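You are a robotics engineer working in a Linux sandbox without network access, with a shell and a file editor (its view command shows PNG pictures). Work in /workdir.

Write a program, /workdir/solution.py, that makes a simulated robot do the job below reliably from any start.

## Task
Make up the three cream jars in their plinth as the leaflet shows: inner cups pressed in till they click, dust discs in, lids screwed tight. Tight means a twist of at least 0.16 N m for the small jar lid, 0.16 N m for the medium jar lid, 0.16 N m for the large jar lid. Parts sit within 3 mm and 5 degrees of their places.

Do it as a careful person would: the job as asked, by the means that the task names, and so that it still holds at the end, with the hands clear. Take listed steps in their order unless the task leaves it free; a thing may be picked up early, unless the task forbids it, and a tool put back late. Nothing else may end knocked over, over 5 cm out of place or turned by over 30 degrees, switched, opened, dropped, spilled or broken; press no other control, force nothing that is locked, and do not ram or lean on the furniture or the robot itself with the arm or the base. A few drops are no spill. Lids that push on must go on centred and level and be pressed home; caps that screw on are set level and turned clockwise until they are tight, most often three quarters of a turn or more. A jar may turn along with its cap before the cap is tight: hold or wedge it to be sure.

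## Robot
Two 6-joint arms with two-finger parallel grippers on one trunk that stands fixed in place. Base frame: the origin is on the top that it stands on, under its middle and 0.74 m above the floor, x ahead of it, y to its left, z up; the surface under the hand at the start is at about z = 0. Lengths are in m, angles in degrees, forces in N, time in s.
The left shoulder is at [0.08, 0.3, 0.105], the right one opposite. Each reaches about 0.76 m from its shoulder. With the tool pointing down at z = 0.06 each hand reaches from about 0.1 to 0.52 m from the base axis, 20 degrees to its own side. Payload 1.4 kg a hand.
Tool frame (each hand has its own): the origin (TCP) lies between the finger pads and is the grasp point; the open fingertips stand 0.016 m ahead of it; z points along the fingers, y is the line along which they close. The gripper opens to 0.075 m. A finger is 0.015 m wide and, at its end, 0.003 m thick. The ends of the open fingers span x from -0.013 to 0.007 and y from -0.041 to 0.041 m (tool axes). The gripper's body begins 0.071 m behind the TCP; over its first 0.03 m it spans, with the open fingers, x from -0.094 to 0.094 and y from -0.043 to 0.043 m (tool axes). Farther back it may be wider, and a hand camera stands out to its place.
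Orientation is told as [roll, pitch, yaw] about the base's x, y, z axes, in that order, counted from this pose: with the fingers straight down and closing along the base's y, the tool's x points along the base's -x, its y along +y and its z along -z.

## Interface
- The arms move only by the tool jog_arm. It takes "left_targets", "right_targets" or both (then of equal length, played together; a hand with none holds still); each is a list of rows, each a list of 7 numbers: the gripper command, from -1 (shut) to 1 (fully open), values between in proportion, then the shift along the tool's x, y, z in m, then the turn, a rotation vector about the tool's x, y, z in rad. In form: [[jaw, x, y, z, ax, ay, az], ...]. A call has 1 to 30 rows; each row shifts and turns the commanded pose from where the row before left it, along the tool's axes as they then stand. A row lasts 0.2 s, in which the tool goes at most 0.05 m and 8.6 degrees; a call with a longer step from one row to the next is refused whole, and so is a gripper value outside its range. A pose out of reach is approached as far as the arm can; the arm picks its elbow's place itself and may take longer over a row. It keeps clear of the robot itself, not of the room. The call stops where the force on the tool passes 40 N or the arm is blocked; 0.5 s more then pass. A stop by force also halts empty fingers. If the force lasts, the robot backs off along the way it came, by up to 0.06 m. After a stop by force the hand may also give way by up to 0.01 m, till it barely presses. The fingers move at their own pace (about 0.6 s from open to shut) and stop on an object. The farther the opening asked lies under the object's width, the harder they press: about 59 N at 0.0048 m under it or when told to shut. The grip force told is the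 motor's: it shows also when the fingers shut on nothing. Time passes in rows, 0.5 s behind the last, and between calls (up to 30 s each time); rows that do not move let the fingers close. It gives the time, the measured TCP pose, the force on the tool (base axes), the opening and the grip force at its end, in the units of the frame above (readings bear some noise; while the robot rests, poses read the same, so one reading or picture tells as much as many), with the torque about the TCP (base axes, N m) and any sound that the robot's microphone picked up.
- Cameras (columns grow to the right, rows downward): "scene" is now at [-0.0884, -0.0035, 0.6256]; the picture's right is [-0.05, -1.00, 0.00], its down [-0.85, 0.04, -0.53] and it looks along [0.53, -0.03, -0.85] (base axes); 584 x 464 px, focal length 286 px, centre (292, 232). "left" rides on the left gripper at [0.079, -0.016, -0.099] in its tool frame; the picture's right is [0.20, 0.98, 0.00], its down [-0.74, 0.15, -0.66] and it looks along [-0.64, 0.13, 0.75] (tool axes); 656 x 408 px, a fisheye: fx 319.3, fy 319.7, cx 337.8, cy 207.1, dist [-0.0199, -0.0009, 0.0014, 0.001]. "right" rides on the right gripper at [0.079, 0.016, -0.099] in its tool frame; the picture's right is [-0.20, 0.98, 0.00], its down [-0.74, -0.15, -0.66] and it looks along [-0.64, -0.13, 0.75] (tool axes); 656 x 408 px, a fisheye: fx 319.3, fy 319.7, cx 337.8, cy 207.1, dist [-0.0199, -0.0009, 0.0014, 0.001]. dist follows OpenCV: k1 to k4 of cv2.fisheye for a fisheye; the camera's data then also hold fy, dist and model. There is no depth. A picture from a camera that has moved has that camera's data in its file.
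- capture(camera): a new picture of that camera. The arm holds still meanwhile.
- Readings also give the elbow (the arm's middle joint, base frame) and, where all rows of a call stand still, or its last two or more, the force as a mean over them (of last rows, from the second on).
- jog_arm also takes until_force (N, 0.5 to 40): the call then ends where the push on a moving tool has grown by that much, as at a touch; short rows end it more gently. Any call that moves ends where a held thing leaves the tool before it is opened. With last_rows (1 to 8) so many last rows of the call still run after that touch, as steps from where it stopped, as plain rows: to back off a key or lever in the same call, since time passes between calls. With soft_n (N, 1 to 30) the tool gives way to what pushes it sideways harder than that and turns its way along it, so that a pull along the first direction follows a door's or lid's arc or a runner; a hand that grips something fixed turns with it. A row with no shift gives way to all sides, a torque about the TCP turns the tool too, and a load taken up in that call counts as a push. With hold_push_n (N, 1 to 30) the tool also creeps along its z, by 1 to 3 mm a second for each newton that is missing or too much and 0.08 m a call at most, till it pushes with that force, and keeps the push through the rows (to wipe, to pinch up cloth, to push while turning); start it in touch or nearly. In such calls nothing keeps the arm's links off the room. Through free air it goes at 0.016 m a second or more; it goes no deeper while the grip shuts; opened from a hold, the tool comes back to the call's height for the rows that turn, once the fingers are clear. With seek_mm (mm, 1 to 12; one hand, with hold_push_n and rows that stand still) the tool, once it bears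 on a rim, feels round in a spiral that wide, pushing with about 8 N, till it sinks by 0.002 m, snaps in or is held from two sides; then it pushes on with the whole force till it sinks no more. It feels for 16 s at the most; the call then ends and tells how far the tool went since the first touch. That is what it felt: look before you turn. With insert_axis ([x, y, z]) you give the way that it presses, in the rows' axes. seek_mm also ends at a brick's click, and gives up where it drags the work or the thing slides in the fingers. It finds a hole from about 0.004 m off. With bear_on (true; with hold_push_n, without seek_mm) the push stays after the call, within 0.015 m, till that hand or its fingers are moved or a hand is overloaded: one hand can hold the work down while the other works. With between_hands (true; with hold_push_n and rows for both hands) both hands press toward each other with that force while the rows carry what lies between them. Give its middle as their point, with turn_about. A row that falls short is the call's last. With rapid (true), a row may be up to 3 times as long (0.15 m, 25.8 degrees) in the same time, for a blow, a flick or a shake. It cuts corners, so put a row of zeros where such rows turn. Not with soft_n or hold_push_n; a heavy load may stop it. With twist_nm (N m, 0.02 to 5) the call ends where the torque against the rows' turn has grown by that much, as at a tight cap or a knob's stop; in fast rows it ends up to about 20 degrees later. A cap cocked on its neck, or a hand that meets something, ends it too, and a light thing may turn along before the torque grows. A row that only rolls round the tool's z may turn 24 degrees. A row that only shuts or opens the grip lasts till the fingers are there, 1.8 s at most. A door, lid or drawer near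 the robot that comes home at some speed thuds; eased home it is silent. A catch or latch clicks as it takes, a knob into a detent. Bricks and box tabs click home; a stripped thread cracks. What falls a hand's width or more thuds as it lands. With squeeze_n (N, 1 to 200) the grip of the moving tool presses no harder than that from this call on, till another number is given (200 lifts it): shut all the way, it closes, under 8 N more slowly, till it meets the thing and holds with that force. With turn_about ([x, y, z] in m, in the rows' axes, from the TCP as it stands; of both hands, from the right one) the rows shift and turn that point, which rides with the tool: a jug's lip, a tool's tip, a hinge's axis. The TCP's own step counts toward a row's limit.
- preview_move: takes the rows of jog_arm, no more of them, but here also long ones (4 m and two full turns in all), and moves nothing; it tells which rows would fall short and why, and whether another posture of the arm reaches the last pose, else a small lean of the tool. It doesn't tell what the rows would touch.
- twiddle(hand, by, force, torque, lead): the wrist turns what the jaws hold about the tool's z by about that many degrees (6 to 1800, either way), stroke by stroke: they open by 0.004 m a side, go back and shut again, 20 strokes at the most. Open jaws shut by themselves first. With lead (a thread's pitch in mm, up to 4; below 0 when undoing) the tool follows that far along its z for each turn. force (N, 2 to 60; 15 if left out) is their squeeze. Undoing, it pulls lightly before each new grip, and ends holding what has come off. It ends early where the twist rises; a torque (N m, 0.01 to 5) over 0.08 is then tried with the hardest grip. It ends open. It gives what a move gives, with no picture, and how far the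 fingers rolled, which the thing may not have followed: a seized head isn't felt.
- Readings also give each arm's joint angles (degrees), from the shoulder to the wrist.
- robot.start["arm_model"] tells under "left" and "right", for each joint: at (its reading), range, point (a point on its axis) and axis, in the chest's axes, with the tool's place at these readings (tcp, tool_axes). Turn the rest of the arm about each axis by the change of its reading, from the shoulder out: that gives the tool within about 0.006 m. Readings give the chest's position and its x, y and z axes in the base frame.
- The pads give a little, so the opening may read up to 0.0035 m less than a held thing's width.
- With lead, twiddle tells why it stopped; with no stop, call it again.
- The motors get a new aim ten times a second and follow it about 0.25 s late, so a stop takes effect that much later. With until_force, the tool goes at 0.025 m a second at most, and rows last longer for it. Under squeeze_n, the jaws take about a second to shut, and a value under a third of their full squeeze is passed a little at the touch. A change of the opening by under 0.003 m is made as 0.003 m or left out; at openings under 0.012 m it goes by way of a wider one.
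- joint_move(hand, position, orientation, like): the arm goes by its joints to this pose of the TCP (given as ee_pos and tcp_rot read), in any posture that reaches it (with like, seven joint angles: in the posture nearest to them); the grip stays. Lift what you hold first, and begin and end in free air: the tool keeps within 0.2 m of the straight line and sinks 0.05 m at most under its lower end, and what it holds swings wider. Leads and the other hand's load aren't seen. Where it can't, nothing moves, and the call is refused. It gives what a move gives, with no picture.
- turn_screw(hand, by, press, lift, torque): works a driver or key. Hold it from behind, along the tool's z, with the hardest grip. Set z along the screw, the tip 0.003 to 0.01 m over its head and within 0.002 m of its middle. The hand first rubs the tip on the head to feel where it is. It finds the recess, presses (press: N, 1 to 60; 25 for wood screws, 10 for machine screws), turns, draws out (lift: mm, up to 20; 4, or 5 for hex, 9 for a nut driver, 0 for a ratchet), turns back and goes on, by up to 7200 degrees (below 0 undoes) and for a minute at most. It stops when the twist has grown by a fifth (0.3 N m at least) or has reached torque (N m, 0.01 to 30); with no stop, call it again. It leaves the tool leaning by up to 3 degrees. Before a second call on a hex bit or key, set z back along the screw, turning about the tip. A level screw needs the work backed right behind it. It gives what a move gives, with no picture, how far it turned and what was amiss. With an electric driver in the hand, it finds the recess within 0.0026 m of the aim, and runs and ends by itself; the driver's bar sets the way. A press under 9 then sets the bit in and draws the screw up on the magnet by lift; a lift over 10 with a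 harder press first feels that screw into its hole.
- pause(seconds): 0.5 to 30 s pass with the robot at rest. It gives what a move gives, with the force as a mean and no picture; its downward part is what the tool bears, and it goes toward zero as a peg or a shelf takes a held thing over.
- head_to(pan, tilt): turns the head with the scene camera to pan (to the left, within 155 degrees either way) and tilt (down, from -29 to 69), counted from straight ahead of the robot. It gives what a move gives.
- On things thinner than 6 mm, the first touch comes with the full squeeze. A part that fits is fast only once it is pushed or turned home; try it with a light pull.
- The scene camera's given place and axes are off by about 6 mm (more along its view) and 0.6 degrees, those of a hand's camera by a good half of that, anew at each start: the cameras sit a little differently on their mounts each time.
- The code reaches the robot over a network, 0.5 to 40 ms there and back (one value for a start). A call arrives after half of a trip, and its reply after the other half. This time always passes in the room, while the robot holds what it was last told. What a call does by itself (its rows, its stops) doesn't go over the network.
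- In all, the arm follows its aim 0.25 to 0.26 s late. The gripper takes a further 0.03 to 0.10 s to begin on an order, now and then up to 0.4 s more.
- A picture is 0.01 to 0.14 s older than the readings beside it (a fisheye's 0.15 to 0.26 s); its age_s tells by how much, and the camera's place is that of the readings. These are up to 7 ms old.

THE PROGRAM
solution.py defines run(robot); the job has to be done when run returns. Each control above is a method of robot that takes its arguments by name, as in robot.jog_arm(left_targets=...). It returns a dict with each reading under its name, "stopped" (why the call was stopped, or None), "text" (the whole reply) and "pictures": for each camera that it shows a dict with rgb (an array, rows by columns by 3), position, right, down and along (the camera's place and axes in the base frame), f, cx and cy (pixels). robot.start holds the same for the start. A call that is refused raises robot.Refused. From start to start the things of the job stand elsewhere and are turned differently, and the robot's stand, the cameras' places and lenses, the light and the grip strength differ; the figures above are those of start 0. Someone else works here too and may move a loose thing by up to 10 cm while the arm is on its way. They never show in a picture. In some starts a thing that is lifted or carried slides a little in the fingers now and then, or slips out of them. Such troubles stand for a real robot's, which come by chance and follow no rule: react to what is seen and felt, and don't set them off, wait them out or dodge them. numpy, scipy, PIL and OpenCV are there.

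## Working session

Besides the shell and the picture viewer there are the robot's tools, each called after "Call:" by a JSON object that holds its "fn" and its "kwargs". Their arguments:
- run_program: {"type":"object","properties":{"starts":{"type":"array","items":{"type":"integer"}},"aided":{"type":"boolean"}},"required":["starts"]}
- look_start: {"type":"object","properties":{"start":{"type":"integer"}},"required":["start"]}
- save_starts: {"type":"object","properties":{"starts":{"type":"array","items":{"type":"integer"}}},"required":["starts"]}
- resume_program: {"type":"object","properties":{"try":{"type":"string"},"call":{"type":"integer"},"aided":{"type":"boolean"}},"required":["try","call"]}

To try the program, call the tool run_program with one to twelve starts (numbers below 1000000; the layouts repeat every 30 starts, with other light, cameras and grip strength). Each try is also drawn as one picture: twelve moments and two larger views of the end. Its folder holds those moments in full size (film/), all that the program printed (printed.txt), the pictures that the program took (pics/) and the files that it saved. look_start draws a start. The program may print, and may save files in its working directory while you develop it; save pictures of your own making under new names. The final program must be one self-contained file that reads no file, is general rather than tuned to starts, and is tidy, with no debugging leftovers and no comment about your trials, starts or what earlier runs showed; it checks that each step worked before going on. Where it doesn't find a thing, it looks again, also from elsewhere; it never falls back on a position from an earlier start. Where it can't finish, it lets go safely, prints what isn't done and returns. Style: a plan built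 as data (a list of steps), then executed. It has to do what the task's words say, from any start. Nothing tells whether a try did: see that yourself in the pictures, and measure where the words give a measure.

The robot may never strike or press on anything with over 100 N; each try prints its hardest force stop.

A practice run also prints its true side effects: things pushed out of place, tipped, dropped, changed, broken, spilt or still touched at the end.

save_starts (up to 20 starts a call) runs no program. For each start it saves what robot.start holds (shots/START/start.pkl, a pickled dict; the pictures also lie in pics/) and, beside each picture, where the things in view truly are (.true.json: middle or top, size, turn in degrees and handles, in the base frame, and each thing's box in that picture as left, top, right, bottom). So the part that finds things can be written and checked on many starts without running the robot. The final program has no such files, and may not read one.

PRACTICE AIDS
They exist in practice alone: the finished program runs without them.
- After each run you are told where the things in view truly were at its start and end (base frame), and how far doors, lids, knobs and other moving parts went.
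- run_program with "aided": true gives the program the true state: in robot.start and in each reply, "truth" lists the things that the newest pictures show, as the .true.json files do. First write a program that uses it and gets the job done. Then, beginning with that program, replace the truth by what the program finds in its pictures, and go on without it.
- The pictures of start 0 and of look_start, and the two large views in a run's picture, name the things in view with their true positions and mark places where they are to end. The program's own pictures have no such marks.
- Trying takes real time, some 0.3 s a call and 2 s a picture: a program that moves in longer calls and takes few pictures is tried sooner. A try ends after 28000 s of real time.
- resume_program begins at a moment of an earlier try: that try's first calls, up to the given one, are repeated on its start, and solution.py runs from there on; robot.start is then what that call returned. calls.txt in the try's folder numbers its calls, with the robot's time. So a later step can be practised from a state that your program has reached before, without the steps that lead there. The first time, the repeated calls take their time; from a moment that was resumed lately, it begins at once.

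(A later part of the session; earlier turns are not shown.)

```bash
cd /workdir; sed -n '/CHECKPOINT lid0/,$p' runs/009_start9/printed.txt | cut -c1-250
```

```text
CHECKPOINT lid0 178
plinth 0.8492886175559283 122 [-0.   0.7 -0.  -0.1 -0.1  0.1]
jar 0.97 15 [ 0.  -0.2 -0.1  0.   0.   0.2]
inhand 0.65 48 chg [ 0.2  0.7 -0.8  1.8  1.4 -0. ] org [-0.2 -0.2 24.3] axis [ -0.3  -0.4 -57.3] sd [ 0.2  0.2  0.3  0.3  0.4 57.3]
   miss [0.9 0.5 1.5] 1.006940149610036
   miss [0.1 0.9 1.4] 0.22088944832929752
   miss [-0.1 -0.5  1. ] 0.14245241555762964
   miss [-0.1 -0.4  1.2] 0.12239119255948948
push t208.7 p [348.4 -46.3  85.1] F [1.64, 1.45, 2.0] M [0.07, 0.07, 0.0] w 0.0486 20.8  
[-0.3 -1.3 -3.7]
CHECKPOINT lid1 188
stroke [42.1 35.4 67.  76.5 90.4 -4.5]
  q6 8 [-1.1  1.9 62.1] [4.0, 2.7, 5.4] [0.12, 0.17, 0.08]  [348 -47  74] y-44 t1 [61 86] | [348 -47  44] y179 t0 [22 65] | [343 -55  20] y-90 t0 [ 8 32]
  q6 22 [-1.8  2.4 61.6] [4.6, 2.5, 6.5] [0.0, 0.15, 0.1]  [348 -47  73] y-59 t0 [61 86] | [348 -47  44] y179 t0 [22 65] | [343 -55  20] y-90 t0 [ 8 32]
  q6 36 [-1.1  1.9 61.2] [-1.6, -0.6, 5.6] [0.08, 0.14, 0.05]  [348 -47  73] y-74 t0 [61 86] | [348 -47  44] y179 t0 [22 65] | [343 -55  20] y-90 t0 [ 8 32]
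  q6 49 [-1.4  2.9 61.2] [2.4, 0.4, 8.7] [0.1, -0.05, 0.08]  [348 -47  73] y-89 t0 [60 86] | [348 -47  43] y179 t0 [22 65] | [343 -55  20] y-90 t0 [ 8 32]
  q6 64 [-1.6  3.4 61. ] [1.6, -1.7, 9.7] [0.15, -0.19, 0.07]  [348 -46  73] y-104 t1 [60 86] | [348 -47  44] y179 t1 [22 65] | [343 -55  20] y-90 t0 [ 8 32]
  q6 78 [-1.6  3.5 60.7] [1.2, -0.6, 9.3] [0.08, -0.13, 0.06]  [348 -46  73] y-119 t0 [60 86] | [348 -47  44] y179 t0 [22 65] | [343 -55  20] y-90 t0 [ 8 32]
  q6 92 [-1.4  3.5 60.6] [0.2, -1.1, 9.6] [0.06, -0.17, 0.06]  [348 -46  73] y-134 t0 [60 85] | [348 -47  44] y179 t0 [22 65] | [343 -55  20] y-90 t0 [ 8 32]
  q6 108 [-0.1  3.  60.8] [1.0, -1.3, 9.5] [0.03, -0.15, 0.06]  [349 -46  73] y-149 t1 [60 86] | [349 -46  44] y180 t1 [22 66] | [343 -55  20] y-90 t0 [ 8 32]
  q6 116 [ 0.7  2.  60.5] [0.1, -1.0, 9.3] [-0.1, -0.18, 0.08]  [349 -46  73] y-157 t1 [60 86] | [349 -46  44] y180 t1 [22 66] | [343 -55  20] y-90 t0 [ 8 32]
  q6 116 [ 0.7  2.  60.5] [-1.4, -2.4, 8.9] [-0.09, -0.18, 0.03]  [349 -46  73] y-157 t1 [60 86] | [349 -46  44] y180 t1 [22 66] | [343 -55  20] y-90 t0 [ 8 32]
  q6 117 [ 0.7  2.1 60.4] [-0.7, -0.8, 8.8] [-0.14, -0.14, 0.08]  [349 -46  73] y-157 t1 [60 86] | [349 -46  44] y180 t1 [22 66] | [343 -55  20] y-90 t0 [ 8 32]
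  q6 117 [ 0.8  2.  60.4] [-0.8, -0.3, 8.4] [-0.1, -0.12, 0.06]  [349 -46  73] y-157 t1 [60 86] | [349 -46  44] y180 t1 [22 66] | [343 -55  20] y-90 t0 [ 8 32]
  q6 117 [ 0.8  2.  60.4] [-1.0, -2.1, 8.7] [-0.09, -0.12, 0.04]  [349 -46  73] y-157 t1 [60 86] | [349 -46  44] y180 t1 [22 66] | [343 -55  20] y-90 t0 [ 8 32]
  q6 117 [ 0.9  2.1 60.4] [-0.9, -0.8, 8.9] [-0.11, -0.1, 0.07]  [349 -46  73] y-157 t1 [60 86] | [349 -46  44] y180 t1 [22 66] | [343 -55  20] y-90 t0 [ 8 32]
  q6 117 [ 0.7  2.3 60.4] [-1.0, -1.1, 9.3] [-0.13, -0.11, 0.07]  [349 -46  73] y-157 t1 [60 86] | [349 -46  44] y180 t1 [22 66] | [343 -55  20] y-90 t0 [ 8 32]
  q6 117 [ 0.7  2.3 60.4] [-1.1, -1.1, 9.3] [-0.11, -0.12, 0.05]  [349 -46  73] y-157 t1 [60 86] | [349 -46  44] y180 t1 [22 66] | [343 -55  20] y-90 t0 [ 8 32]
  q6 117 [ 0.7  2.3 60.4] [-0.8, -1.4, 8.5] [-0.1, -0.11, 0.07]  [349 -46  73] y-157 t1 [60 86] | [349 -46  44] y180 t1 [22 66] | [343 -55  20] y-90 t0 [ 8 32]
  q6 117 [ 0.7  2.2 60.4] [-0.6, -2.3, 8.7] [-0.09, -0.09, 0.05]  [349 -46  73] y-157 t1 [60 86] | [349 -46  44] y180 t1 [22 66] | [343 -55  20] y-90 t0 [ 8 32]
  q6 117 [ 0.7  2.2 60.4] [-0.8, -1.1, 8.8] [-0.13, -0.15, 0.08]  [349 -46  73] y-157 t1 [60 86] | [349 -46  44] y180 t1 [22 66] | [343 -55  20] y-90 t0 [ 8 32]
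  q6 117 [ 0.7  2.2 60.4] [0.3, -2.0, 8.8] [-0.11, -0.11, 0.06]  [349 -46  73] y-157 t1 [60 86] | [349 -46  44] y180 t1 [22 66] | [343 -55  20] y-90 t0 [ 8 32]
  q6 117 [ 0.7  2.2 60.4] [-1.5, -0.6, 9.7] [-0.09, -0.14, 0.08]  [349 -46  73] y-157 t1 [60 86] | [349 -46  44] y180 t1 [22 66] | [343 -55  20] y-90 t0 [ 8 32]
  q6 117 [ 0.8  2.3 60.4] [-0.7, -1.6, 8.7] [-0.08, -0.14, 0.04]  [349 -46  73] y-157 t1 [60 86] | [349 -46  44] y180 t1 [22 66] | [343 -55  20] y-90 t0 [ 8 32]
  q6 117 [ 0.8  2.3 60.4] [-0.6, -1.3, 8.6] [-0.11, -0.11, 0.06]  [349 -46  73] y-157 t1 [60 86] | [349 -46  44] y180 t1 [22 66] | [343 -55  20] y-90 t0 [ 8 32]
  q6 117 [ 0.8  2.3 60.4] [-1.9, -1.9, 9.1] [-0.07, -0.13, 0.11]  [349 -46  73] y-157 t1 [60 86] | [349 -46  44] y180 t1 [22 66] | [343 -55  20] y-90 t0 [ 8 32]
  q6 117 [ 0.8  2.3 60.4] [-1.5, -1.4, 8.8] [-0.07, -0.13, 0.07]  [349 -46  73] y-157 t1 [60 86] | [349 -46  44] y180 t1 [22 66] | [343 -55  20] y-90 t0 [ 8 32]
  q6 117 [ 0.8  2.3 60.4] [-0.4, -1.0, 9.6] [-0.1, -0.11, 0.08]  [349 -46  73] y-157 t1 [60 86] | [349 -46  44] y180 t1 [22 66] | [343 -55  20] y-90 t0 [ 8 32]
  q6 117 [ 0.8  2.3 60.4] [-1.6, -1.5, 8.4] [-0.07, -0.13, 0.07]  [349 -46  73] y-157 t1 [60 86] | [349 -46  44] y180 t1 [22 66] | [343 -55  20] y-90 t0 [ 8 32]
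  q6 117 [ 0.8  2.3 60.4] [-0.5, 0.0, 8.7] [-0.12, -0.11, 0.07]  [349 -46  73] y-157 t1 [60 86] | [349 -46  44] y180 t1 [22 66] | [343 -55  20] y-90 t0 [ 8 32]
  q6 117 [ 0.8  2.3 60.4] [-0.8, -1.0, 8.9] [-0.07, -0.11, 0.07]  [349 -46  73] y-157 t1 [60 86] | [349 -46  44] y180 t1 [22 66] | [343 -55  20] y-90 t0 [ 8 32]
  q6 117 [ 0.8  2.3 60.4] [-0.5, -1.7, 8.6] [-0.1, -0.14, 0.07]  [349 -46  73] y-157 t1 [60 86] | [349 -46  44] y180 t1 [22 66] | [343 -55  20] y-90 t0 [ 8 32]
  q6 117 [ 0.8  2.3 60.4] [-1.5, -1.6, 8.0] [-0.08, -0.13, 0.05]  [349 -46  73] y-157 t1 [60 86] | [349 -46  44] y180 t1 [22 66] | [343 -55  20] y-90 t0 [ 8 32]
  q6 117 [ 0.8  2.3 60.4] [-1.2, -1.9, 9.5] [-0.07, -0.14, 0.08]  [349 -46  73] y-157 t1 [60 86] | [349 -46  44] y180 t1 [22 66] | [343 -55  20] y-90 t0 [ 8 32]
  q6 117 [ 0.8  2.3 60.4] [-1.8, -1.6, 8.3] [-0.08, -0.12, 0.06]  [349 -46  73] y-157 t1 [60 86] | [349 -46  44] y180 t1 [22 66] | [343 -55  20] y-90 t0 [ 8 32]
  q6 117 [ 0.8  2.3 60.4] [-1.4, -1.2, 8.8] [-0.07, -0.1, 0.09]  [349 -46  73] y-157 t1 [60 86] | [349 -46  44] y180 t1 [22 66] | [343 -55  20] y-90 t0 [ 8 32]
  q6 117 [ 0.8  2.3 60.4] [-1.8, -1.4, 8.3] [-0.09, -0.12, 0.06]  [349 -46  73] y-157 t1 [60 86] | [349 -46  44] y180 t1 [22 66] | [343 -55  20] y-90 t0 [ 8 32]
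  q6 117 [ 0.8  2.3 60.4] [-1.3, -1.9, 9.0] [-0.1, -0.13, 0.06]  [349 -46  73] y-157 t1 [60 86] | [349 -46  44] y180 t1 [22 66] | [343 -55  20] y-90 t0 [ 8 32]
  q6 117 [ 0.8  2.3 60.4] [-1.0, -0.9, 9.0] [-0.08, -0.1, 0.06]  [349 -46  73] y-157 t1 [60 86] | [349 -46  44] y180 t1 [22 66] | [343 -55  20] y-90 t0 [ 8 32]
  q6 117 [ 0.9  2.4 60.4] [-0.6, -1.3, 8.3] [-0.12, -0.07, 0.08]  [349 -46  73] y-157 t1 [60 86] | [349 -46  44] y180 t1 [22 66] | [343 -55  20] y-90 t0 [ 8 32]
  q6 117 [ 0.9  2.4 60.4] [-0.6, -1.5, 8.3] [-0.08, -0.14, 0.06]  [349 -46  73] y-157 t1 [60 86] | [349 -46  44] y180 t1 [22 66] | [343 -55  20] y-90 t0 [ 8 32]
  q6 117 [ 0.9  2.4 60.4] [-1.2, -2.4, 9.3] [-0.1, -0.12, 0.06]  [349 -46  73] y-157 t1 [60 86] | [349 -46  44] y180 t1 [22 66] | [343 -55  20] y-90 t0 [ 8 32]
  q6 117 [ 0.9  2.4 60.4] [-1.3, -1.4, 8.5] [-0.09, -0.13, 0.09]  [349 -46  73] y-157 t1 [60 86] | [349 -46  44] y180 t1 [22 66] | [343 -55  20] y-90 t0 [ 8 32]
  q6 117 [ 0.9  2.4 60.4] [-0.6, -1.7, 7.9] [-0.1, -0.14, 0.09]  [349 -46  73] y-157 t1 [60 86] | [349 -46  44] y180 t1 [22 66] | [343 -55  20] y-90 t0 [ 8 32]
  q6 117 [ 0.9  2.4 60.4] [0.1, -2.5, 7.6] [-0.09, -0.11, 0.09]  [349 -46  73] y-157 t1 [60 86] | [349 -46  44] y180 t1 [22 66] | [343 -55  20] y-90 t0 [ 8 32]
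  q6 117 [ 0.9  2.4 60.4] [-1.2, -1.2, 8.4] [-0.1, -0.1, 0.05]  [349 -46  73] y-157 t1 [60 86] | [349 -46  44] y180 t1 [22 66] | [343 -55  20] y-90 t0 [ 8 32]
  q6 117 [ 0.9  2.4 60.4] [-0.1, -1.8, 8.6] [-0.07, -0.1, 0.06]  [349 -46  73] y-157 t1 [60 86] | [349 -46  44] y180 t1 [22 66] | [343 -55  20] y-90 t0 [ 8 32]
  q6 117 [ 0.9  2.4 60.4] [-0.4, -2.3, 8.7] [-0.11, -0.11, 0.05]  [349 -46  73] y-157 t1 [60 86] | [349 -46  44] y180 t1 [22 66] | [343 -55  20] y-90 t0 [ 8 32]
  q6 117 [ 0.9  2.4 60.4] [-0.2, -1.2, 9.0] [-0.12, -0.14, 0.09]  [349 -46  73] y-157 t1 [60 86] | [349 -46  44] y180 t1 [22 66] | [343 -55  20] y-90 t0 [ 8 32]
  q6 117 [ 0.9  2.4 60.4] [-1.7, -1.7, 7.9] [-0.08, -0.11, 0.08]  [349 -46  73] y-157 t1 [60 86] | [349 -46  44] y180 t1 [22 66] | [343 -55  20] y-90 t0 [ 8 32]
  q6 117 [ 0.9  2.4 60.4] [-0.5, -1.9, 8.3] [-0.11, -0.12, 0.05]  [349 -46  73] y-157 t1 [60 86] | [349 -46  44] y180 t1 [22 66] | [343 -55  20] y-90 t0 [ 8 32]
  q6 117 [ 0.9  2.4 60.4] [-0.9, -1.8, 8.9] [-0.08, -0.11, 0.07]  [349 -46  73] y-157 t1 [60 86] | [349 -46  44] y180 t1 [22 66] | [343 -55  20] y-90 t0 [ 8 32]
  q6 117 [ 0.9  2.4 60.4] [-1.9, -1.9, 8.5] [-0.09, -0.12, 0.07]  [349 -46  73] y-157 t1 [60 86] | [349 -46  44] y180 t1 [22 66] | [343 -55  20] y-90 t0 [ 8 32]
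  q6 117 [ 0.7  2.6 60.4] [-0.4, -1.6, 8.6] [-0.09, -0.11, 0.04]  [349 -46  73] y-157 t1 [60 86] | [349 -46  44] y180 t1 [22 66] | [343 -55  20] y-90 t0 [ 8 32]
  q6 117 [ 0.8  2.6 60.4] [-1.2, -2.2, 9.3] [-0.08, -0.13, 0.07]  [349 -46  73] y-157 t1 [60 86] | [349 -46  44] y180 t1 [22 66] | [343 -55  20] y-90 t0 [ 8 32]
  q6 117 [ 0.8  2.6 60.4] [-1.6, -1.4, 9.8] [-0.06, -0.11, 0.03]  [349 -46  73] y-157 t1 [60 86] | [349 -46  44] y180 t1 [22 66] | [343 -55  20] y-90 t0 [ 8 32]
  q6 117 [ 0.8  2.6 60.4] [-1.3, -1.7, 8.5] [-0.12, -0.13, 0.06]  [349 -46  73] y-157 t1 [60 86] | [349 -46  44] y180 t1 [22 66] | [343 -55  20] y-90 t0 [ 8 32]
  q6 117 [ 0.8  2.6 60.4] [-1.4, -2.1, 7.6] [-0.09, -0.12, 0.09]  [349 -46  73] y-157 t1 [60 86] | [349 -46  44] y180 t1 [22 66] | [343 -55  20] y-90 t0 [ 8 32]
  q6 117 [ 0.8  2.6 60.4] [-1.1, -2.0, 8.4] [-0.11, -0.1, 0.05]  [349 -46  73] y-157 t1 [60 86] | [349 -46  44] y180 t1 [22 66] | [343 -55  20] y-90 t0 [ 8 32]
  q6 117 [ 0.8  2.6 60.3] [-1.5, -1.9, 8.7] [-0.05, -0.17, 0.05]  [349 -46  73] y-157 t1 [60 86] | [349 -46  44] y180 t1 [22 66] | [343 -55  20] y-90 t0 [ 8 32]
  q6 117 [ 0.8  2.6 60.3] [-1.1, -2.2, 8.2] [-0.08, -0.12, 0.07]  [349 -46  73] y-157 t1 [60 86] | [349 -46  44] y180 t1 [22 66] | [343 -55  20] y-90 t0 [ 8 32]
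  q6 117 [ 0.8  2.6 60.3] [-1.1, -2.5, 9.4] [-0.04, -0.14, 0.08]  [349 -46  73] y-157 t1 [60 86] | [349 -46  44] y180 t1 [22 66] | [343 -55  20] y-90 t0 [ 8 32]
  q6 117 [ 0.8  2.6 60.3] [-1.0, -0.7, 8.7] [-0.06, -0.07, 0.08]  [349 -46  73] y-157 t1 [60 86] | [349 -46  44] y180 t1 [22 66] | [343 -55  20] y-90 t0 [ 8 32]
  q6 117 [ 0.8  2.6 60.3] [-0.6, -0.5, 8.1] [-0.12, -0.11, 0.11]  [349 -46  73] y-157 t1 [60 86] | [349 -46  44] y180 t1 [22 66] | [343 -55  20] y-90 t0 [ 8 32]
  q6 117 [ 0.8  2.6 60.3] [-1.7, -1.4, 8.7] [-0.08, -0.12, 0.07]  [349 -46  73] y-157 t1 [60 86] | [349 -46  44] y180 t1 [22 66] | [343 -55  20] y-90 t0 [ 8 32]
  q6 117 [ 0.8  2.6 60.3] [-1.0, -2.1, 7.6] [-0.08, -0.14, 0.03]  [349 -46  73] y-157 t1 [60 86] | [349 -46  44] y180 t1 [22 66] | [343 -55  20] y-90 t0 [ 8 32]
  q6 117 [ 0.8  2.6 60.3] [-0.5, -1.6, 8.2] [-0.05, -0.11, 0.06]  [349 -46  73] y-157 t1 [60 86] | [349 -46  44] y180 t1 [22 66] | [343 -55  20] y-90 t0 [ 8 32]
  q6 117 [ 0.8  2.6 60.3] [-1.3, -1.7, 8.5] [-0.1, -0.1, 0.08]  [349 -46  73] y-157 t1 [60 86] | [349 -46  44] y180 t1 [22 66] | [343 -55  20] y-90 t0 [ 8 32]
  q6 117 [ 0.8  2.6 60.3] [-1.2, -1.9, 8.4] [-0.07, -0.13, 0.08]  [349 -46  73] y-157 t1 [60 86] | [349 -46  44] y180 t1 [22 66] | [343 -55  20] y-90 t0 [ 8 32]
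  q6 117 [ 0.8  2.6 60.3] [-1.6, -2.0, 8.1] [-0.09, -0.1, 0.05]  [349 -46  73] y-157 t1 [60 86] | [349 -46  44] y180 t1 [22 66] | [343 -55  20] y-90 t0 [ 8 32]
  q6 117 [ 0.8  2.6 60.3] [-1.1, -1.1, 8.3] [-0.06, -0.14, 0.06]  [349 -46  73] y-157 t1 [60 86] | [349 -46  44] y180 t1 [22 66] | [343 -55  20] y-90 t0 [ 8 32]
  q6 117 [ 0.9  2.7 60.3] [-1.7, -1.8, 8.4] [-0.08, -0.16, 0.06]  [349 -46  73] y-157 t1 [60 86] | [349 -46  44] y180 t1 [22 66] | [343 -55  20] y-90 t0 [ 8 32]
  q6 117 [ 0.9  2.7 60.3] [-0.2, -1.6, 8.0] [-0.08, -0.12, 0.07]  [349 -46  73] y-157 t1 [60 86] | [349 -46  44] y180 t1 [22 66] | [343 -55  20] y-90 t0 [ 8 32]
  q6 117 [ 0.9  2.7 60.3] [-1.6, -1.5, 8.6] [-0.09, -0.09, 0.06]  [349 -46  73] y-157 t1 [60 86] | [349 -46  44] y180 t1 [22 66] | [343 -55  20] y-90 t0 [ 8 32]
  q6 117 [ 1.   2.6 60.3] [0.1, -1.4, 7.9] [-0.08, -0.12, 0.06]  [349 -46  73] y-157 t1 [60 86] | [349 -46  44] y180 t1 [22 66] | [343 -55  20] y-90 t0 [ 8 32]
  q6 117 [ 1.   2.6 60.3] [-1.1, -2.5, 8.6] [-0.07, -0.12, 0.1]  [349 -46  73] y-157 t1 [60 86] | [349 -46  44] y180 t1 [22 66] | [343 -55  20] y-90 t0 [ 8 32]
  q6 117 [ 1.   2.6 60.3] [-1.9, -2.5, 8.7] [-0.09, -0.09, 0.1]  [349 -46  73] y-157 t1 [60 86] | [349 -46  44] y180 t1 [22 66] | [343 -55  20] y-90 t0 [ 8 32]
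  q6 117 [ 1.   2.6 60.3] [-1.8, -2.2, 9.0] [-0.06, -0.15, 0.05]  [349 -46  73] y-157 t1 [60 86] | [349 -46  44] y180 t1 [22 66] | [343 -55  20] y-90 t0 [ 8 32]
  q6 117 [ 1.   2.6 60.3] [-1.6, -1.4, 8.1] [-0.11, -0.13, 0.13]  [349 -46  73] y-157 t1 [60 86] | [349 -46  44] y180 t1 [22 66] | [343 -55  20] y-90 t0 [ 8 32]
  q6 117 [ 1.   2.6 60.3] [-1.2, -2.2, 8.5] [-0.11, -0.14, 0.06]  [349 -46  73] y-157 t1 [60 86] | [349 -46  44] y180 t1 [22 66] | [343 -55  20] y-90 t0 [ 8 32]
  q6 117 [ 1.   2.6 60.3] [-1.3, -0.9, 8.0] [-0.05, -0.13, 0.08]  [349 -46  73] y-157 t1 [60 86] | [349 -46  44] y180 t1 [22 66] | [343 -55  20] y-90 t0 [ 8 32]
  q6 117 [ 1.   2.6 60.3] [-1.2, -1.6, 9.6] [-0.11, -0.11, 0.06]  [349 -46  73] y-157 t1 [60 86] | [349 -46  44] y180 t1 [22 66] | [343 -55  20] y-90 t0 [ 8 32]
  q6 117 [ 1.   2.6 60.3] [-1.4, -0.8, 8.7] [-0.04, -0.15, 0.03]  [349 -46  73] y-157 t1 [60 86] | [349 -46  44] y180 t1 [22 66] | [343 -54  20] y-90 t0 [ 8 32]
  q6 117 [ 1.   2.6 60.4] [-1.8, -1.6, 7.7] [-0.06, -0.12, 0.06]  [349 -46  73] y-157 t1 [60 86] | [349 -46  44] y180 t1 [22 66] | [343 -54  20] y-90 t0 [ 8 32]
  q6 117 [ 1.   2.6 60.4] [-1.6, -2.0, 9.2] [-0.09, -0.12, 0.04]  [349 -46  73] y-157 t1 [60 86] | [349 -46  44] y180 t1 [22 66] | [343 -54  20] y-90 t0 [ 8 32]
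  q6 117 [ 1.   2.6 60.4] [-1.1, -1.6, 7.6] [-0.04, -0.12, 0.04]  [349 -46  73] y-157 t1 [60 86] | [349 -46  44] y180 t1 [22 66] | [343 -54  20] y-90 t0 [ 8 32]
  q6 117 [ 1.   2.6 60.4] [-0.8, -2.3, 8.6] [-0.06, -0.16, 0.03]  [350 -46  73] y-158 t1 [60 86] | [349 -46  44] y180 t1 [22 66] | [343 -54  20] y-90 t0 [ 8 32]
  q6 117 [ 1.   2.6 60.4] [-0.9, -0.9, 8.5] [-0.06, -0.1, 0.02]  [350 -46  73] y-158 t1 [60 86] | [349 -46  44] y180 t1 [22 66] | [343 -54  20] y-90 t0 [ 8 32]
  q6 117 [ 1.   2.6 60.4] [-1.1, 0.1, 8.5] [-0.08, -0.09, 0.07]  [350 -46  73] y-158 t1 [60 86] | [349 -46  44] y180 t1 [22 66] | [343 -54  20] y-90 t0 [ 8 32]
  q6 117 [ 1.   2.6 60.4] [-1.0, -0.9, 7.3] [-0.08, -0.12, 0.05]  [350 -46  73] y-158 t1 [60 86] | [349 -46  44] y180 t1 [22 66] | [343 -54  20] y-90 t0 [ 8 32]
  q6 117 [ 1.   2.6 60.4] [-1.1, -1.4, 9.0] [-0.08, -0.12, 0.05]  [350 -46  73] y-158 t1 [60 86] | [349 -46  44] y180 t1 [22 66] | [343 -54  20] y-90 t0 [ 8 32]
  q6 117 [ 1.   2.6 60.4] [-0.5, -1.7, 8.4] [-0.11, -0.13, 0.06]  [350 -46  73] y-158 t1 [60 86] | [349 -46  44] y180 t1 [22 66] | [343 -54  20] y-90 t0 [ 8 32]
< truncated lines 103-13101 >
...  72] y-162 t0 [60 85] | [358 -34  43] y-180 t0 [22 65] | [353 -43  20] y-90 t0 [ 8 32]
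  q6 118 [ 9.9 12.5 60. ] [-1.0, 0.0, 6.1] [-0.03, 0.03, 0.02]  [358 -34  72] y-162 t0 [60 85] | [358 -34  43] y-180 t0 [22 65] | [353 -43  20] y-90 t0 [ 8 32]
  q6 118 [ 9.9 12.5 60. ] [-0.2, 0.1, 6.6] [-0.05, 0.09, 0.03]  [358 -34  72] y-162 t0 [60 85] | [358 -34  43] y-180 t0 [22 65] | [353 -43  20] y-90 t0 [ 8 32]
  q6 118 [ 9.9 12.5 60. ] [-0.1, -1.0, 5.6] [-0.04, 0.05, 0.03]  [358 -34  72] y-162 t0 [60 85] | [358 -34  43] y-180 t0 [22 65] | [353 -43  20] y-90 t0 [ 8 32]
  q6 118 [ 9.9 12.5 60. ] [-0.8, -0.1, 6.3] [-0.07, 0.03, -0.01]  [358 -34  72] y-162 t0 [60 85] | [358 -34  43] y-180 t0 [22 65] | [353 -43  20] y-90 t0 [ 8 32]
  q6 118 [ 9.9 12.5 60. ] [0.0, -0.8, 6.0] [0.0, 0.05, 0.01]  [358 -34  72] y-162 t0 [60 85] | [358 -34  43] y-180 t0 [22 65] | [353 -43  20] y-90 t0 [ 8 32]
  q6 118 [ 9.9 12.5 60. ] [0.0, -1.0, 6.1] [-0.05, 0.08, 0.0]  [358 -34  72] y-162 t0 [60 85] | [358 -34  43] y-180 t0 [22 65] | [353 -43  20] y-90 t0 [ 8 32]
  q6 118 [ 9.9 12.5 60. ] [-0.5, -0.3, 6.5] [-0.02, 0.04, 0.0]  [358 -34  72] y-162 t0 [60 85] | [358 -34  43] y-180 t0 [22 65] | [353 -43  20] y-90 t0 [ 8 32]
  q6 118 [ 9.9 12.5 60. ] [-0.8, -0.3, 6.2] [-0.01, 0.1, 0.04]  [358 -34  72] y-162 t0 [60 85] | [358 -34  43] y-180 t0 [22 65] | [353 -43  20] y-90 t0 [ 8 32]
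  q6 118 [ 9.9 12.5 60. ] [-0.1, -1.1, 6.5] [-0.02, 0.05, 0.02]  [358 -34  72] y-162 t0 [60 85] | [358 -34  43] y-180 t0 [22 65] | [353 -43  20] y-90 t0 [ 8 32]
  q6 118 [ 9.9 12.5 60. ] [-0.1, -1.2, 6.1] [-0.04, 0.09, 0.02]  [358 -34  72] y-162 t0 [60 85] | [358 -34  43] y-180 t0 [22 65] | [353 -43  20] y-90 t0 [ 8 32]
  q6 118 [ 9.9 12.5 60. ] [0.0, -0.1, 6.4] [-0.05, 0.07, -0.04]  [358 -34  72] y-162 t0 [60 85] | [358 -34  43] y-180 t0 [22 65] | [353 -43  20] y-90 t0 [ 8 32]
  q6 118 [ 9.9 12.5 60. ] [0.3, -0.4, 6.8] [-0.02, 0.04, 0.01]  [358 -34  72] y-162 t0 [60 85] | [358 -34  43] y-180 t0 [22 65] | [353 -43  20] y-90 t0 [ 8 32]
  q6 118 [ 9.9 12.5 60. ] [0.5, -0.1, 6.4] [-0.03, 0.04, 0.0]  [358 -34  72] y-162 t0 [60 85] | [358 -34  43] y-180 t0 [22 65] | [353 -43  20] y-90 t0 [ 8 32]
  q6 118 [ 9.9 12.5 60. ] [-0.3, -0.2, 6.5] [-0.03, 0.0, -0.05]  [358 -34  72] y-162 t0 [60 85] | [358 -34  43] y-180 t0 [22 65] | [353 -43  20] y-90 t0 [ 8 32]
  q6 118 [ 9.9 12.5 60. ] [-0.7, -0.3, 6.5] [-0.04, 0.06, -0.01]  [358 -34  72] y-162 t0 [60 85] | [358 -34  43] y-180 t0 [22 65] | [353 -43  20] y-90 t0 [ 8 32]
  q6 118 [ 9.9 12.5 60. ] [0.1, -0.6, 6.4] [-0.01, 0.06, -0.01]  [358 -34  72] y-162 t0 [60 85] | [358 -34  43] y-180 t0 [22 65] | [353 -43  20] y-90 t0 [ 8 32]
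  q6 118 [ 9.9 12.5 60. ] [-0.1, -0.6, 6.1] [0.01, 0.08, 0.01]  [358 -34  72] y-162 t0 [60 85] | [358 -34  43] y-180 t0 [22 65] | [353 -43  20] y-90 t0 [ 8 32]
  q6 118 [ 9.9 12.5 60. ] [0.0, -1.0, 6.3] [-0.01, 0.05, -0.04]  [358 -34  72] y-162 t0 [60 85] | [358 -34  43] y-180 t0 [22 65] | [353 -43  20] y-90 t0 [ 8 32]
  q6 118 [ 9.9 12.5 60. ] [1.0, 0.7, 5.3] [-0.03, 0.03, -0.02]  [358 -34  72] y-162 t0 [60 85] | [358 -34  43] y-180 t0 [22 65] | [353 -43  20] y-90 t0 [ 8 32]
  q6 118 [ 9.9 12.5 60. ] [-0.5, -0.1, 7.0] [0.03, 0.08, 0.01]  [358 -34  72] y-162 t0 [60 85] | [358 -34  43] y-180 t0 [22 65] | [353 -43  20] y-90 t0 [ 8 32]
  q6 118 [ 9.9 12.5 60. ] [0.1, 0.6, 7.6] [-0.05, 0.11, 0.0]  [358 -34  72] y-162 t0 [60 85] | [358 -34  43] y-180 t0 [22 65] | [353 -43  20] y-90 t0 [ 8 32]
  q6 118 [ 9.9 12.5 60. ] [0.4, -0.6, 5.5] [-0.05, 0.06, 0.0]  [358 -34  72] y-162 t0 [60 85] | [358 -34  43] y-180 t0 [22 65] | [353 -43  20] y-90 t0 [ 8 32]
  q6 118 [ 9.9 12.5 60. ] [0.3, -0.2, 6.3] [-0.01, 0.04, -0.01]  [358 -34  72] y-162 t0 [60 85] | [358 -34  43] y-180 t0 [22 65] | [353 -43  20] y-90 t0 [ 8 32]
  q6 118 [ 9.9 12.5 60. ] [-0.2, 0.5, 6.0] [-0.04, 0.08, 0.01]  [358 -34  72] y-162 t0 [60 85] | [358 -34  43] y-180 t0 [22 65] | [353 -43  20] y-90 t0 [ 8 32]
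  q6 118 [ 9.9 12.5 60. ] [-0.5, 0.2, 5.7] [0.03, 0.04, 0.0]  [358 -34  72] y-162 t0 [60 85] | [358 -34  43] y-180 t0 [22 65] | [353 -43  20] y-90 t0 [ 8 32]
  q6 118 [ 9.9 12.5 60. ] [0.4, -1.0, 7.4] [-0.05, 0.05, 0.01]  [358 -34  72] y-162 t0 [60 85] | [358 -34  43] y-180 t0 [22 65] | [353 -43  20] y-90 t0 [ 8 32]
  q6 118 [ 9.9 12.5 60. ] [-0.3, 0.6, 6.9] [-0.02, 0.06, -0.01]  [358 -34  72] y-162 t0 [60 85] | [358 -34  43] y-180 t0 [22 65] | [353 -43  20] y-90 t0 [ 8 32]
  q6 118 [ 9.9 12.5 60. ] [0.5, 0.7, 6.6] [-0.01, 0.06, 0.0]  [358 -34  72] y-162 t0 [60 85] | [358 -34  43] y-180 t0 [22 65] | [353 -43  20] y-90 t0 [ 8 32]
  q6 118 [ 9.9 12.5 60. ] [-0.4, 0.5, 6.4] [-0.08, 0.08, -0.03]  [358 -34  72] y-162 t0 [60 85] | [358 -34  43] y-180 t0 [22 65] | [353 -43  20] y-90 t0 [ 8 32]
  q6 118 [ 9.9 12.5 60. ] [-0.6, 0.8, 6.3] [-0.03, 0.06, 0.0]  [358 -34  72] y-162 t0 [60 85] | [358 -34  43] y-180 t0 [22 65] | [353 -43  20] y-90 t0 [ 8 32]
  q6 118 [ 9.9 12.5 60. ] [-0.3, -0.5, 5.9] [-0.04, 0.05, -0.02]  [358 -34  72] y-162 t0 [60 85] | [358 -34  43] y-180 t0 [22 65] | [353 -43  20] y-90 t0 [ 8 32]
  q6 118 [ 9.9 12.5 60. ] [-0.1, -0.9, 6.0] [-0.03, 0.05, 0.0]  [358 -34  72] y-162 t0 [60 85] | [358 -34  43] y-180 t0 [22 65] | [353 -43  20] y-90 t0 [ 8 32]
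  q6 118 [ 9.9 12.5 60. ] [0.6, -0.7, 5.9] [-0.02, 0.04, 0.01]  [358 -34  72] y-162 t0 [60 85] | [358 -34  43] y-180 t0 [22 65] | [353 -43  20] y-90 t0 [ 8 32]
  q6 118 [ 9.9 12.5 60. ] [-0.5, 0.3, 6.7] [-0.06, 0.07, -0.02]  [358 -34  72] y-162 t0 [60 85] | [358 -34  43] y-180 t0 [22 65] | [353 -43  20] y-90 t0 [ 8 32]
  q6 118 [ 9.9 12.5 60. ] [-0.1, 0.1, 6.2] [-0.03, 0.05, -0.02]  [358 -34  72] y-162 t0 [60 85] | [358 -34  43] y-180 t0 [22 65] | [353 -43  20] y-90 t0 [ 8 32]
  q6 118 [ 9.9 12.5 60. ] [-0.8, 0.8, 7.2] [-0.03, 0.06, -0.01]  [358 -34  72] y-162 t0 [60 85] | [358 -34  43] y-180 t0 [22 65] | [353 -43  20] y-90 t0 [ 8 32]
  q6 118 [ 9.9 12.5 60. ] [0.5, -0.2, 5.6] [-0.03, 0.1, 0.0]  [358 -34  72] y-162 t0 [60 85] | [358 -34  43] y-180 t0 [22 65] | [353 -43  20] y-90 t0 [ 8 32]
  q6 118 [ 9.9 12.5 60. ] [-0.3, -0.3, 6.2] [-0.04, 0.04, -0.02]  [358 -34  72] y-162 t0 [60 85] | [358 -34  43] y-180 t0 [22 65] | [353 -43  20] y-90 t0 [ 8 32]
  q6 118 [ 9.9 12.5 60. ] [-0.2, -0.2, 6.0] [-0.04, 0.03, 0.0]  [358 -34  72] y-162 t0 [60 85] | [358 -34  43] y-180 t0 [22 65] | [353 -43  20] y-90 t0 [ 8 32]
  q6 118 [ 9.9 12.5 60. ] [0.2, -0.5, 6.1] [-0.02, 0.06, 0.02]  [358 -34  72] y-162 t0 [60 85] | [358 -34  43] y-180 t0 [22 65] | [353 -43  20] y-90 t0 [ 8 32]
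  q6 118 [ 9.9 12.5 60. ] [0.6, -0.2, 6.0] [0.0, 0.06, 0.0]  [358 -34  72] y-162 t0 [60 85] | [358 -34  43] y-180 t0 [22 65] | [353 -43  20] y-90 t0 [ 8 32]
  q6 118 [ 9.9 12.5 60. ] [-0.1, -0.7, 5.6] [-0.03, 0.05, 0.04]  [358 -34  72] y-162 t0 [60 85] | [358 -34  43] y-180 t0 [22 65] | [353 -43  20] y-90 t0 [ 8 32]
  q6 118 [ 9.9 12.5 60. ] [0.2, -0.5, 6.2] [-0.03, 0.06, 0.03]  [358 -34  72] y-162 t0 [60 85] | [358 -34  43] y-180 t0 [22 65] | [353 -43  20] y-90 t0 [ 8 32]
  q6 118 [ 9.9 12.5 60. ] [0.3, -0.9, 5.4] [-0.04, 0.09, -0.05]  [358 -34  72] y-162 t0 [60 85] | [358 -34  43] y-180 t0 [22 65] | [353 -43  20] y-90 t0 [ 8 32]
  q6 118 [ 9.9 12.5 60. ] [0.6, -0.8, 5.8] [-0.06, 0.03, 0.02]  [358 -34  72] y-162 t0 [60 85] | [358 -34  43] y-180 t0 [22 65] | [353 -43  20] y-90 t0 [ 8 32]
  q6 118 [ 9.9 12.5 60. ] [-0.1, -0.3, 6.2] [-0.01, 0.07, 0.01]  [358 -34  72] y-162 t0 [60 85] | [358 -34  43] y-180 t0 [22 65] | [353 -43  20] y-90 t0 [ 8 32]
  q6 118 [ 9.9 12.5 60. ] [0.2, 0.3, 6.3] [-0.04, 0.09, -0.03]  [358 -34  72] y-162 t0 [60 85] | [358 -34  43] y-180 t0 [22 65] | [353 -43  20] y-90 t0 [ 8 32]
  q6 118 [ 9.9 12.5 60. ] [-0.3, -0.5, 6.4] [-0.01, 0.05, 0.02]  [358 -34  72] y-162 t0 [60 85] | [358 -34  43] y-180 t0 [22 65] | [353 -43  20] y-90 t0 [ 8 32]
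  q6 118 [ 9.9 12.5 60. ] [0.1, 0.2, 6.4] [-0.04, 0.05, 0.01]  [358 -34  72] y-162 t0 [60 85] | [358 -34  43] y-180 t0 [22 65] | [353 -43  20] y-90 t0 [ 8 32]
  q6 118 [ 9.9 12.5 60. ] [0.0, -0.7, 5.9] [-0.04, 0.04, -0.01]  [358 -34  72] y-162 t0 [60 85] | [358 -34  43] y-180 t0 [22 65] | [353 -43  20] y-90 t0 [ 8 32]
  q6 118 [ 9.9 12.5 60. ] [0.4, -0.1, 5.7] [-0.04, 0.09, -0.01]  [358 -34  72] y-162 t0 [60 85] | [358 -34  43] y-180 t0 [22 65] | [353 -43  20] y-90 t0 [ 8 32]
  q6 118 [ 9.9 12.5 60. ] [-0.2, 0.1, 6.6] [-0.05, 0.05, 0.01]  [358 -34  72] y-162 t0 [60 85] | [358 -34  43] y-180 t0 [22 65] | [353 -43  20] y-90 t0 [ 8 32]
  q6 118 [ 9.9 12.5 60. ] [0.0, 0.0, 6.5] [-0.04, 0.05, 0.01]  [358 -34  72] y-162 t0 [60 85] | [358 -34  43] y-180 t0 [22 65] | [353 -43  20] y-90 t0 [ 8 32]
  q6 118 [ 9.9 12.5 60. ] [-0.5, 0.6, 5.4] [-0.01, 0.08, 0.01]  [358 -34  72] y-162 t0 [60 85] | [358 -34  43] y-180 t0 [22 65] | [353 -43  20] y-90 t0 [ 8 32]
  q6 118 [ 9.9 12.5 60. ] [-1.3, -0.4, 6.2] [-0.02, 0.05, 0.0]  [358 -34  72] y-162 t0 [60 85] | [358 -34  43] y-180 t0 [22 65] | [353 -43  20] y-90 t0 [ 8 32]
  q6 118 [ 9.9 12.5 60. ] [-0.6, 0.1, 5.8] [-0.03, 0.06, -0.04]  [358 -34  72] y-162 t0 [60 85] | [358 -34  43] y-180 t0 [22 65] | [353 -43  20] y-90 t0 [ 8 32]
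  q6 118 [ 9.9 12.5 60. ] [0.7, 0.1, 5.3] [-0.05, 0.04, 0.01]  [358 -34  72] y-162 t0 [60 85] | [358 -34  43] y-180 t0 [22 65] | [353 -43  20] y-90 t0 [ 8 32]
  q6 118 [ 9.9 12.5 60. ] [0.1, -0.9, 6.2] [-0.06, 0.05, 0.02]  [358 -34  72] y-162 t0 [60 85] | [358 -34  43] y-180 t0 [22 65] | [353 -43  20] y-90 t0 [ 8 32]
  q6 118 [ 9.9 12.5 60. ] [0.0, 0.0, 5.1] [-0.04, 0.04, 0.03]  [358 -34  72] y-162 t0 [60 85] | [358 -34  43] y-180 t0 [22 65] | [353 -43  20] y-90 t0 [ 8 32]
  q6 118 [ 9.9 12.5 60. ] [-1.0, -0.3, 6.3] [0.02, 0.05, -0.02]  [358 -34  72] y-162 t0 [60 85] | [358 -34  43] y-180 t0 [22 65] | [353 -43  20] y-90 t0 [ 8 32]
  q6 118 [ 9.9 12.5 60. ] [0.1, -0.2, 5.6] [-0.01, 0.02, -0.04]  [358 -34  72] y-162 t0 [60 85] | [358 -34  43] y-180 t0 [22 65] | [353 -43  20] y-90 t0 [ 8 32]
  q6 118 [ 9.9 12.5 60. ] [-0.2, 1.0, 5.8] [-0.01, 0.07, -0.02]  [358 -34  72] y-162 t0 [60 85] | [358 -34  43] y-180 t0 [22 65] | [353 -43  20] y-90 t0 [ 8 32]
  q6 118 [ 9.9 12.5 60. ] [0.0, 0.1, 6.6] [-0.09, 0.07, -0.02]  [358 -34  72] y-162 t0 [60 85] | [358 -34  43] y-180 t0 [22 65] | [353 -43  20] y-90 t0 [ 8 32]
  q6 118 [ 9.9 12.5 60. ] [-0.1, 0.2, 6.5] [-0.04, 0.03, 0.01]  [358 -34  72] y-162 t0 [60 85] | [358 -34  43] y-180 t0 [22 65] | [353 -43  20] y-90 t0 [ 8 32]
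  q6 118 [ 9.9 12.5 60. ] [-0.6, 0.3, 6.3] [-0.02, 0.04, 0.01]  [358 -34  72] y-162 t0 [60 85] | [358 -34  43] y-180 t0 [22 65] | [353 -43  20] y-90 t0 [ 8 32]
  q6 118 [ 9.9 12.5 60. ] [0.4, -0.5, 5.5] [-0.03, 0.09, -0.02]  [358 -34  72] y-162 t0 [60 85] | [358 -34  43] y-180 t0 [22 65] | [353 -43  20] y-90 t0 [ 8 32]
  q6 118 [ 9.9 12.5 60. ] [0.8, -1.0, 6.2] [-0.02, 0.06, 0.02]  [358 -34  72] y-162 t0 [60 85] | [358 -34  43] y-180 t0 [22 65] | [353 -43  20] y-90 t0 [ 8 32]
  q6 118 [ 9.9 12.5 60. ] [-0.3, 0.0, 6.4] [0.0, 0.07, 0.01]  [358 -34  72] y-162 t0 [60 85] | [358 -34  43] y-180 t0 [22 65] | [353 -43  20] y-90 t0 [ 8 32]
  q6 118 [ 9.9 12.5 60. ] [0.6, -1.1, 6.2] [-0.05, 0.08, -0.01]  [358 -34  72] y-162 t0 [60 85] | [358 -34  43] y-180 t0 [22 65] | [353 -43  20] y-90 t0 [ 8 32]
  q6 118 [ 9.9 12.5 60. ] [-0.6, -0.2, 5.9] [-0.06, 0.06, 0.03]  [358 -34  72] y-162 t0 [60 85] | [358 -34  43] y-180 t0 [22 65] | [353 -43  20] y-90 t0 [ 8 32]
  q6 118 [ 9.9 12.5 60. ] [-0.9, -0.2, 6.2] [-0.04, 0.06, -0.01]  [358 -34  72] y-162 t0 [60 85] | [358 -34  43] y-180 t0 [22 65] | [353 -43  20] y-90 t0 [ 8 32]
  q6 118 [ 9.9 12.5 60. ] [-0.2, 0.0, 6.1] [-0.06, 0.05, -0.01]  [358 -34  72] y-162 t0 [60 85] | [358 -34  43] y-180 t0 [22 65] | [353 -43  20] y-90 t0 [ 8 32]
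  q6 118 [ 9.9 12.5 60. ] [0.1, 1.4, 6.1] [-0.03, 0.04, -0.01]  [358 -34  72] y-162 t0 [60 85] | [358 -34  43] y-180 t0 [22 65] | [353 -43  20] y-90 t0 [ 8 32]
  q6 118 [ 9.9 12.5 60. ] [-0.3, -0.7, 7.1] [-0.03, 0.06, -0.02]  [358 -34  72] y-162 t0 [60 85] | [358 -34  43] y-180 t0 [22 65] | [353 -43  20] y-90 t0 [ 8 32]
  q6 118 [ 9.9 12.5 60. ] [0.1, 1.1, 6.5] [-0.03, 0.07, 0.04]  [358 -34  72] y-162 t0 [60 85] | [358 -34  43] y-180 t0 [22 65] | [353 -43  20] y-90 t0 [ 8 32]
  q6 118 [ 9.9 12.5 60. ] [0.2, 0.3, 6.6] [-0.03, 0.06, -0.02]  [358 -34  72] y-162 t0 [60 85] | [358 -34  43] y-180 t0 [22 65] | [353 -43  20] y-90 t0 [ 8 32]
  q6 118 [ 9.9 12.5 60. ] [0.4, -0.1, 6.6] [-0.01, 0.08, 0.0]  [358 -34  72] y-162 t0 [60 85] | [358 -34  43] y-180 t0 [22 65] | [353 -43  20] y-90 t0 [ 8 32]
  q6 118 [ 9.9 12.5 60. ] [0.1, 0.3, 5.4] [-0.04, 0.05, 0.0]  [358 -34  72] y-162 t0 [60 85] | [358 -34  43] y-180 t0 [22 65] | [353 -43  20] y-90 t0 [ 8 32]
  q6 118 [ 9.9 12.5 60. ] [-0.3, 0.5, 6.2] [-0.03, 0.06, 0.02]  [358 -34  72] y-162 t0 [60 85] | [358 -34  43] y-180 t0 [22 65] | [353 -43  20] y-90 t0 [ 8 32]
  q6 118 [ 9.9 12.5 60. ] [0.6, 0.6, 5.6] [-0.01, 0.06, -0.02]  [358 -34  72] y-162 t0 [60 85] | [358 -34  43] y-180 t0 [22 65] | [353 -43  20] y-90 t0 [ 8 32]
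  q6 118 [ 9.9 12.5 60. ] [-0.4, -0.8, 5.3] [-0.05, 0.08, 0.01]  [358 -34  72] y-162 t0 [60 85] | [358 -34  43] y-180 t0 [22 65] | [353 -43  20] y-90 t0 [ 8 32]
  q6 118 [ 9.9 12.5 60. ] [0.1, -1.1, 6.1] [-0.06, 0.07, -0.04]  [358 -34  72] y-162 t0 [60 85] | [358 -34  43] y-180 t0 [22 65] | [353 -43  20] y-90 t0 [ 8 32]
  q6 118 [ 9.9 12.5 60. ] [-0.3, 0.2, 4.9] [0.01, 0.07, 0.02]  [358 -34  72] y-162 t0 [60 85] | [358 -34  43] y-180 t0 [22 65] | [353 -43  20] y-90 t0 [ 8 32]
  q6 118 [ 9.9 12.5 60. ] [-1.5, 0.4, 5.8] [-0.06, 0.08, 0.0]  [358 -34  72] y-162 t0 [60 85] | [358 -34  43] y-180 t0 [22 65] | [353 -43  20] y-90 t0 [ 8 32]
  q6 118 [ 9.9 12.5 60. ] [0.8, 0.5, 6.7] [-0.03, 0.08, 0.0]  [358 -34  72] y-162 t0 [60 85] | [358 -34  43] y-180 t0 [22 65] | [353 -43  20] y-90 t0 [ 8 32]
  q6 118 [ 9.9 12.5 60. ] [0.1, -0.2, 6.1] [-0.03, 0.09, 0.02]  [358 -34  72] y-162 t0 [60 85] | [358 -34  43] y-180 t0 [22 65] | [353 -43  20] y-90 t0 [ 8 32]
  q6 118 [ 9.9 12.5 60. ] [-0.3, 0.6, 7.8] [-0.03, 0.05, -0.04]  [358 -34  72] y-162 t0 [60 85] | [358 -34  43] y-180 t0 [22 65] | [353 -43  20] y-90 t0 [ 8 32]
  q6 118 [ 9.9 12.5 60. ] [-0.2, -0.3, 6.2] [-0.04, 0.06, 0.0]  [358 -34  72] y-162 t0 [60 85] | [358 -34  43] y-180 t0 [22 65] | [353 -43  20] y-90 t0 [ 8 32]
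  q6 118 [ 9.9 12.5 60. ] [0.3, -0.8, 5.6] [-0.03, 0.04, -0.02]  [358 -34  72] y-162 t0 [60 85] | [358 -34  43] y-180 t0 [22 65] | [353 -43  20] y-90 t0 [ 8 32]
  q6 118 [ 9.9 12.5 60. ] [-0.1, -0.1, 6.0] [0.0, 0.07, 0.01]  [358 -34  72] y-162 t0 [60 85] | [358 -34  43] y-180 t0 [22 65] | [353 -43  20] y-90 t0 [ 8 32]
  q6 118 [ 9.9 12.5 60. ] [-1.2, 0.9, 6.2] [-0.03, 0.06, 0.03]  [358 -34  72] y-162 t0 [60 85] | [358 -34  43] y-180 t0 [22 65] | [353 -43  20] y-90 t0 [ 8 32]
  q6 118 [ 9.9 12.5 60. ] [0.1, -0.7, 5.8] [-0.03, 0.06, 0.04]  [358 -34  72] y-162 t0 [60 85] | [358 -34  43] y-180 t0 [22 65] | [353 -43  20] y-90 t0 [ 8 32]
  q6 118 [ 9.9 12.5 60. ] [0.3, 0.1, 6.5] [0.0, 0.06, -0.01]  [358 -34  72] y-162 t0 [60 85] | [358 -34  43] y-180 t0 [22 65] | [353 -43  20] y-90 t0 [ 8 32]
```

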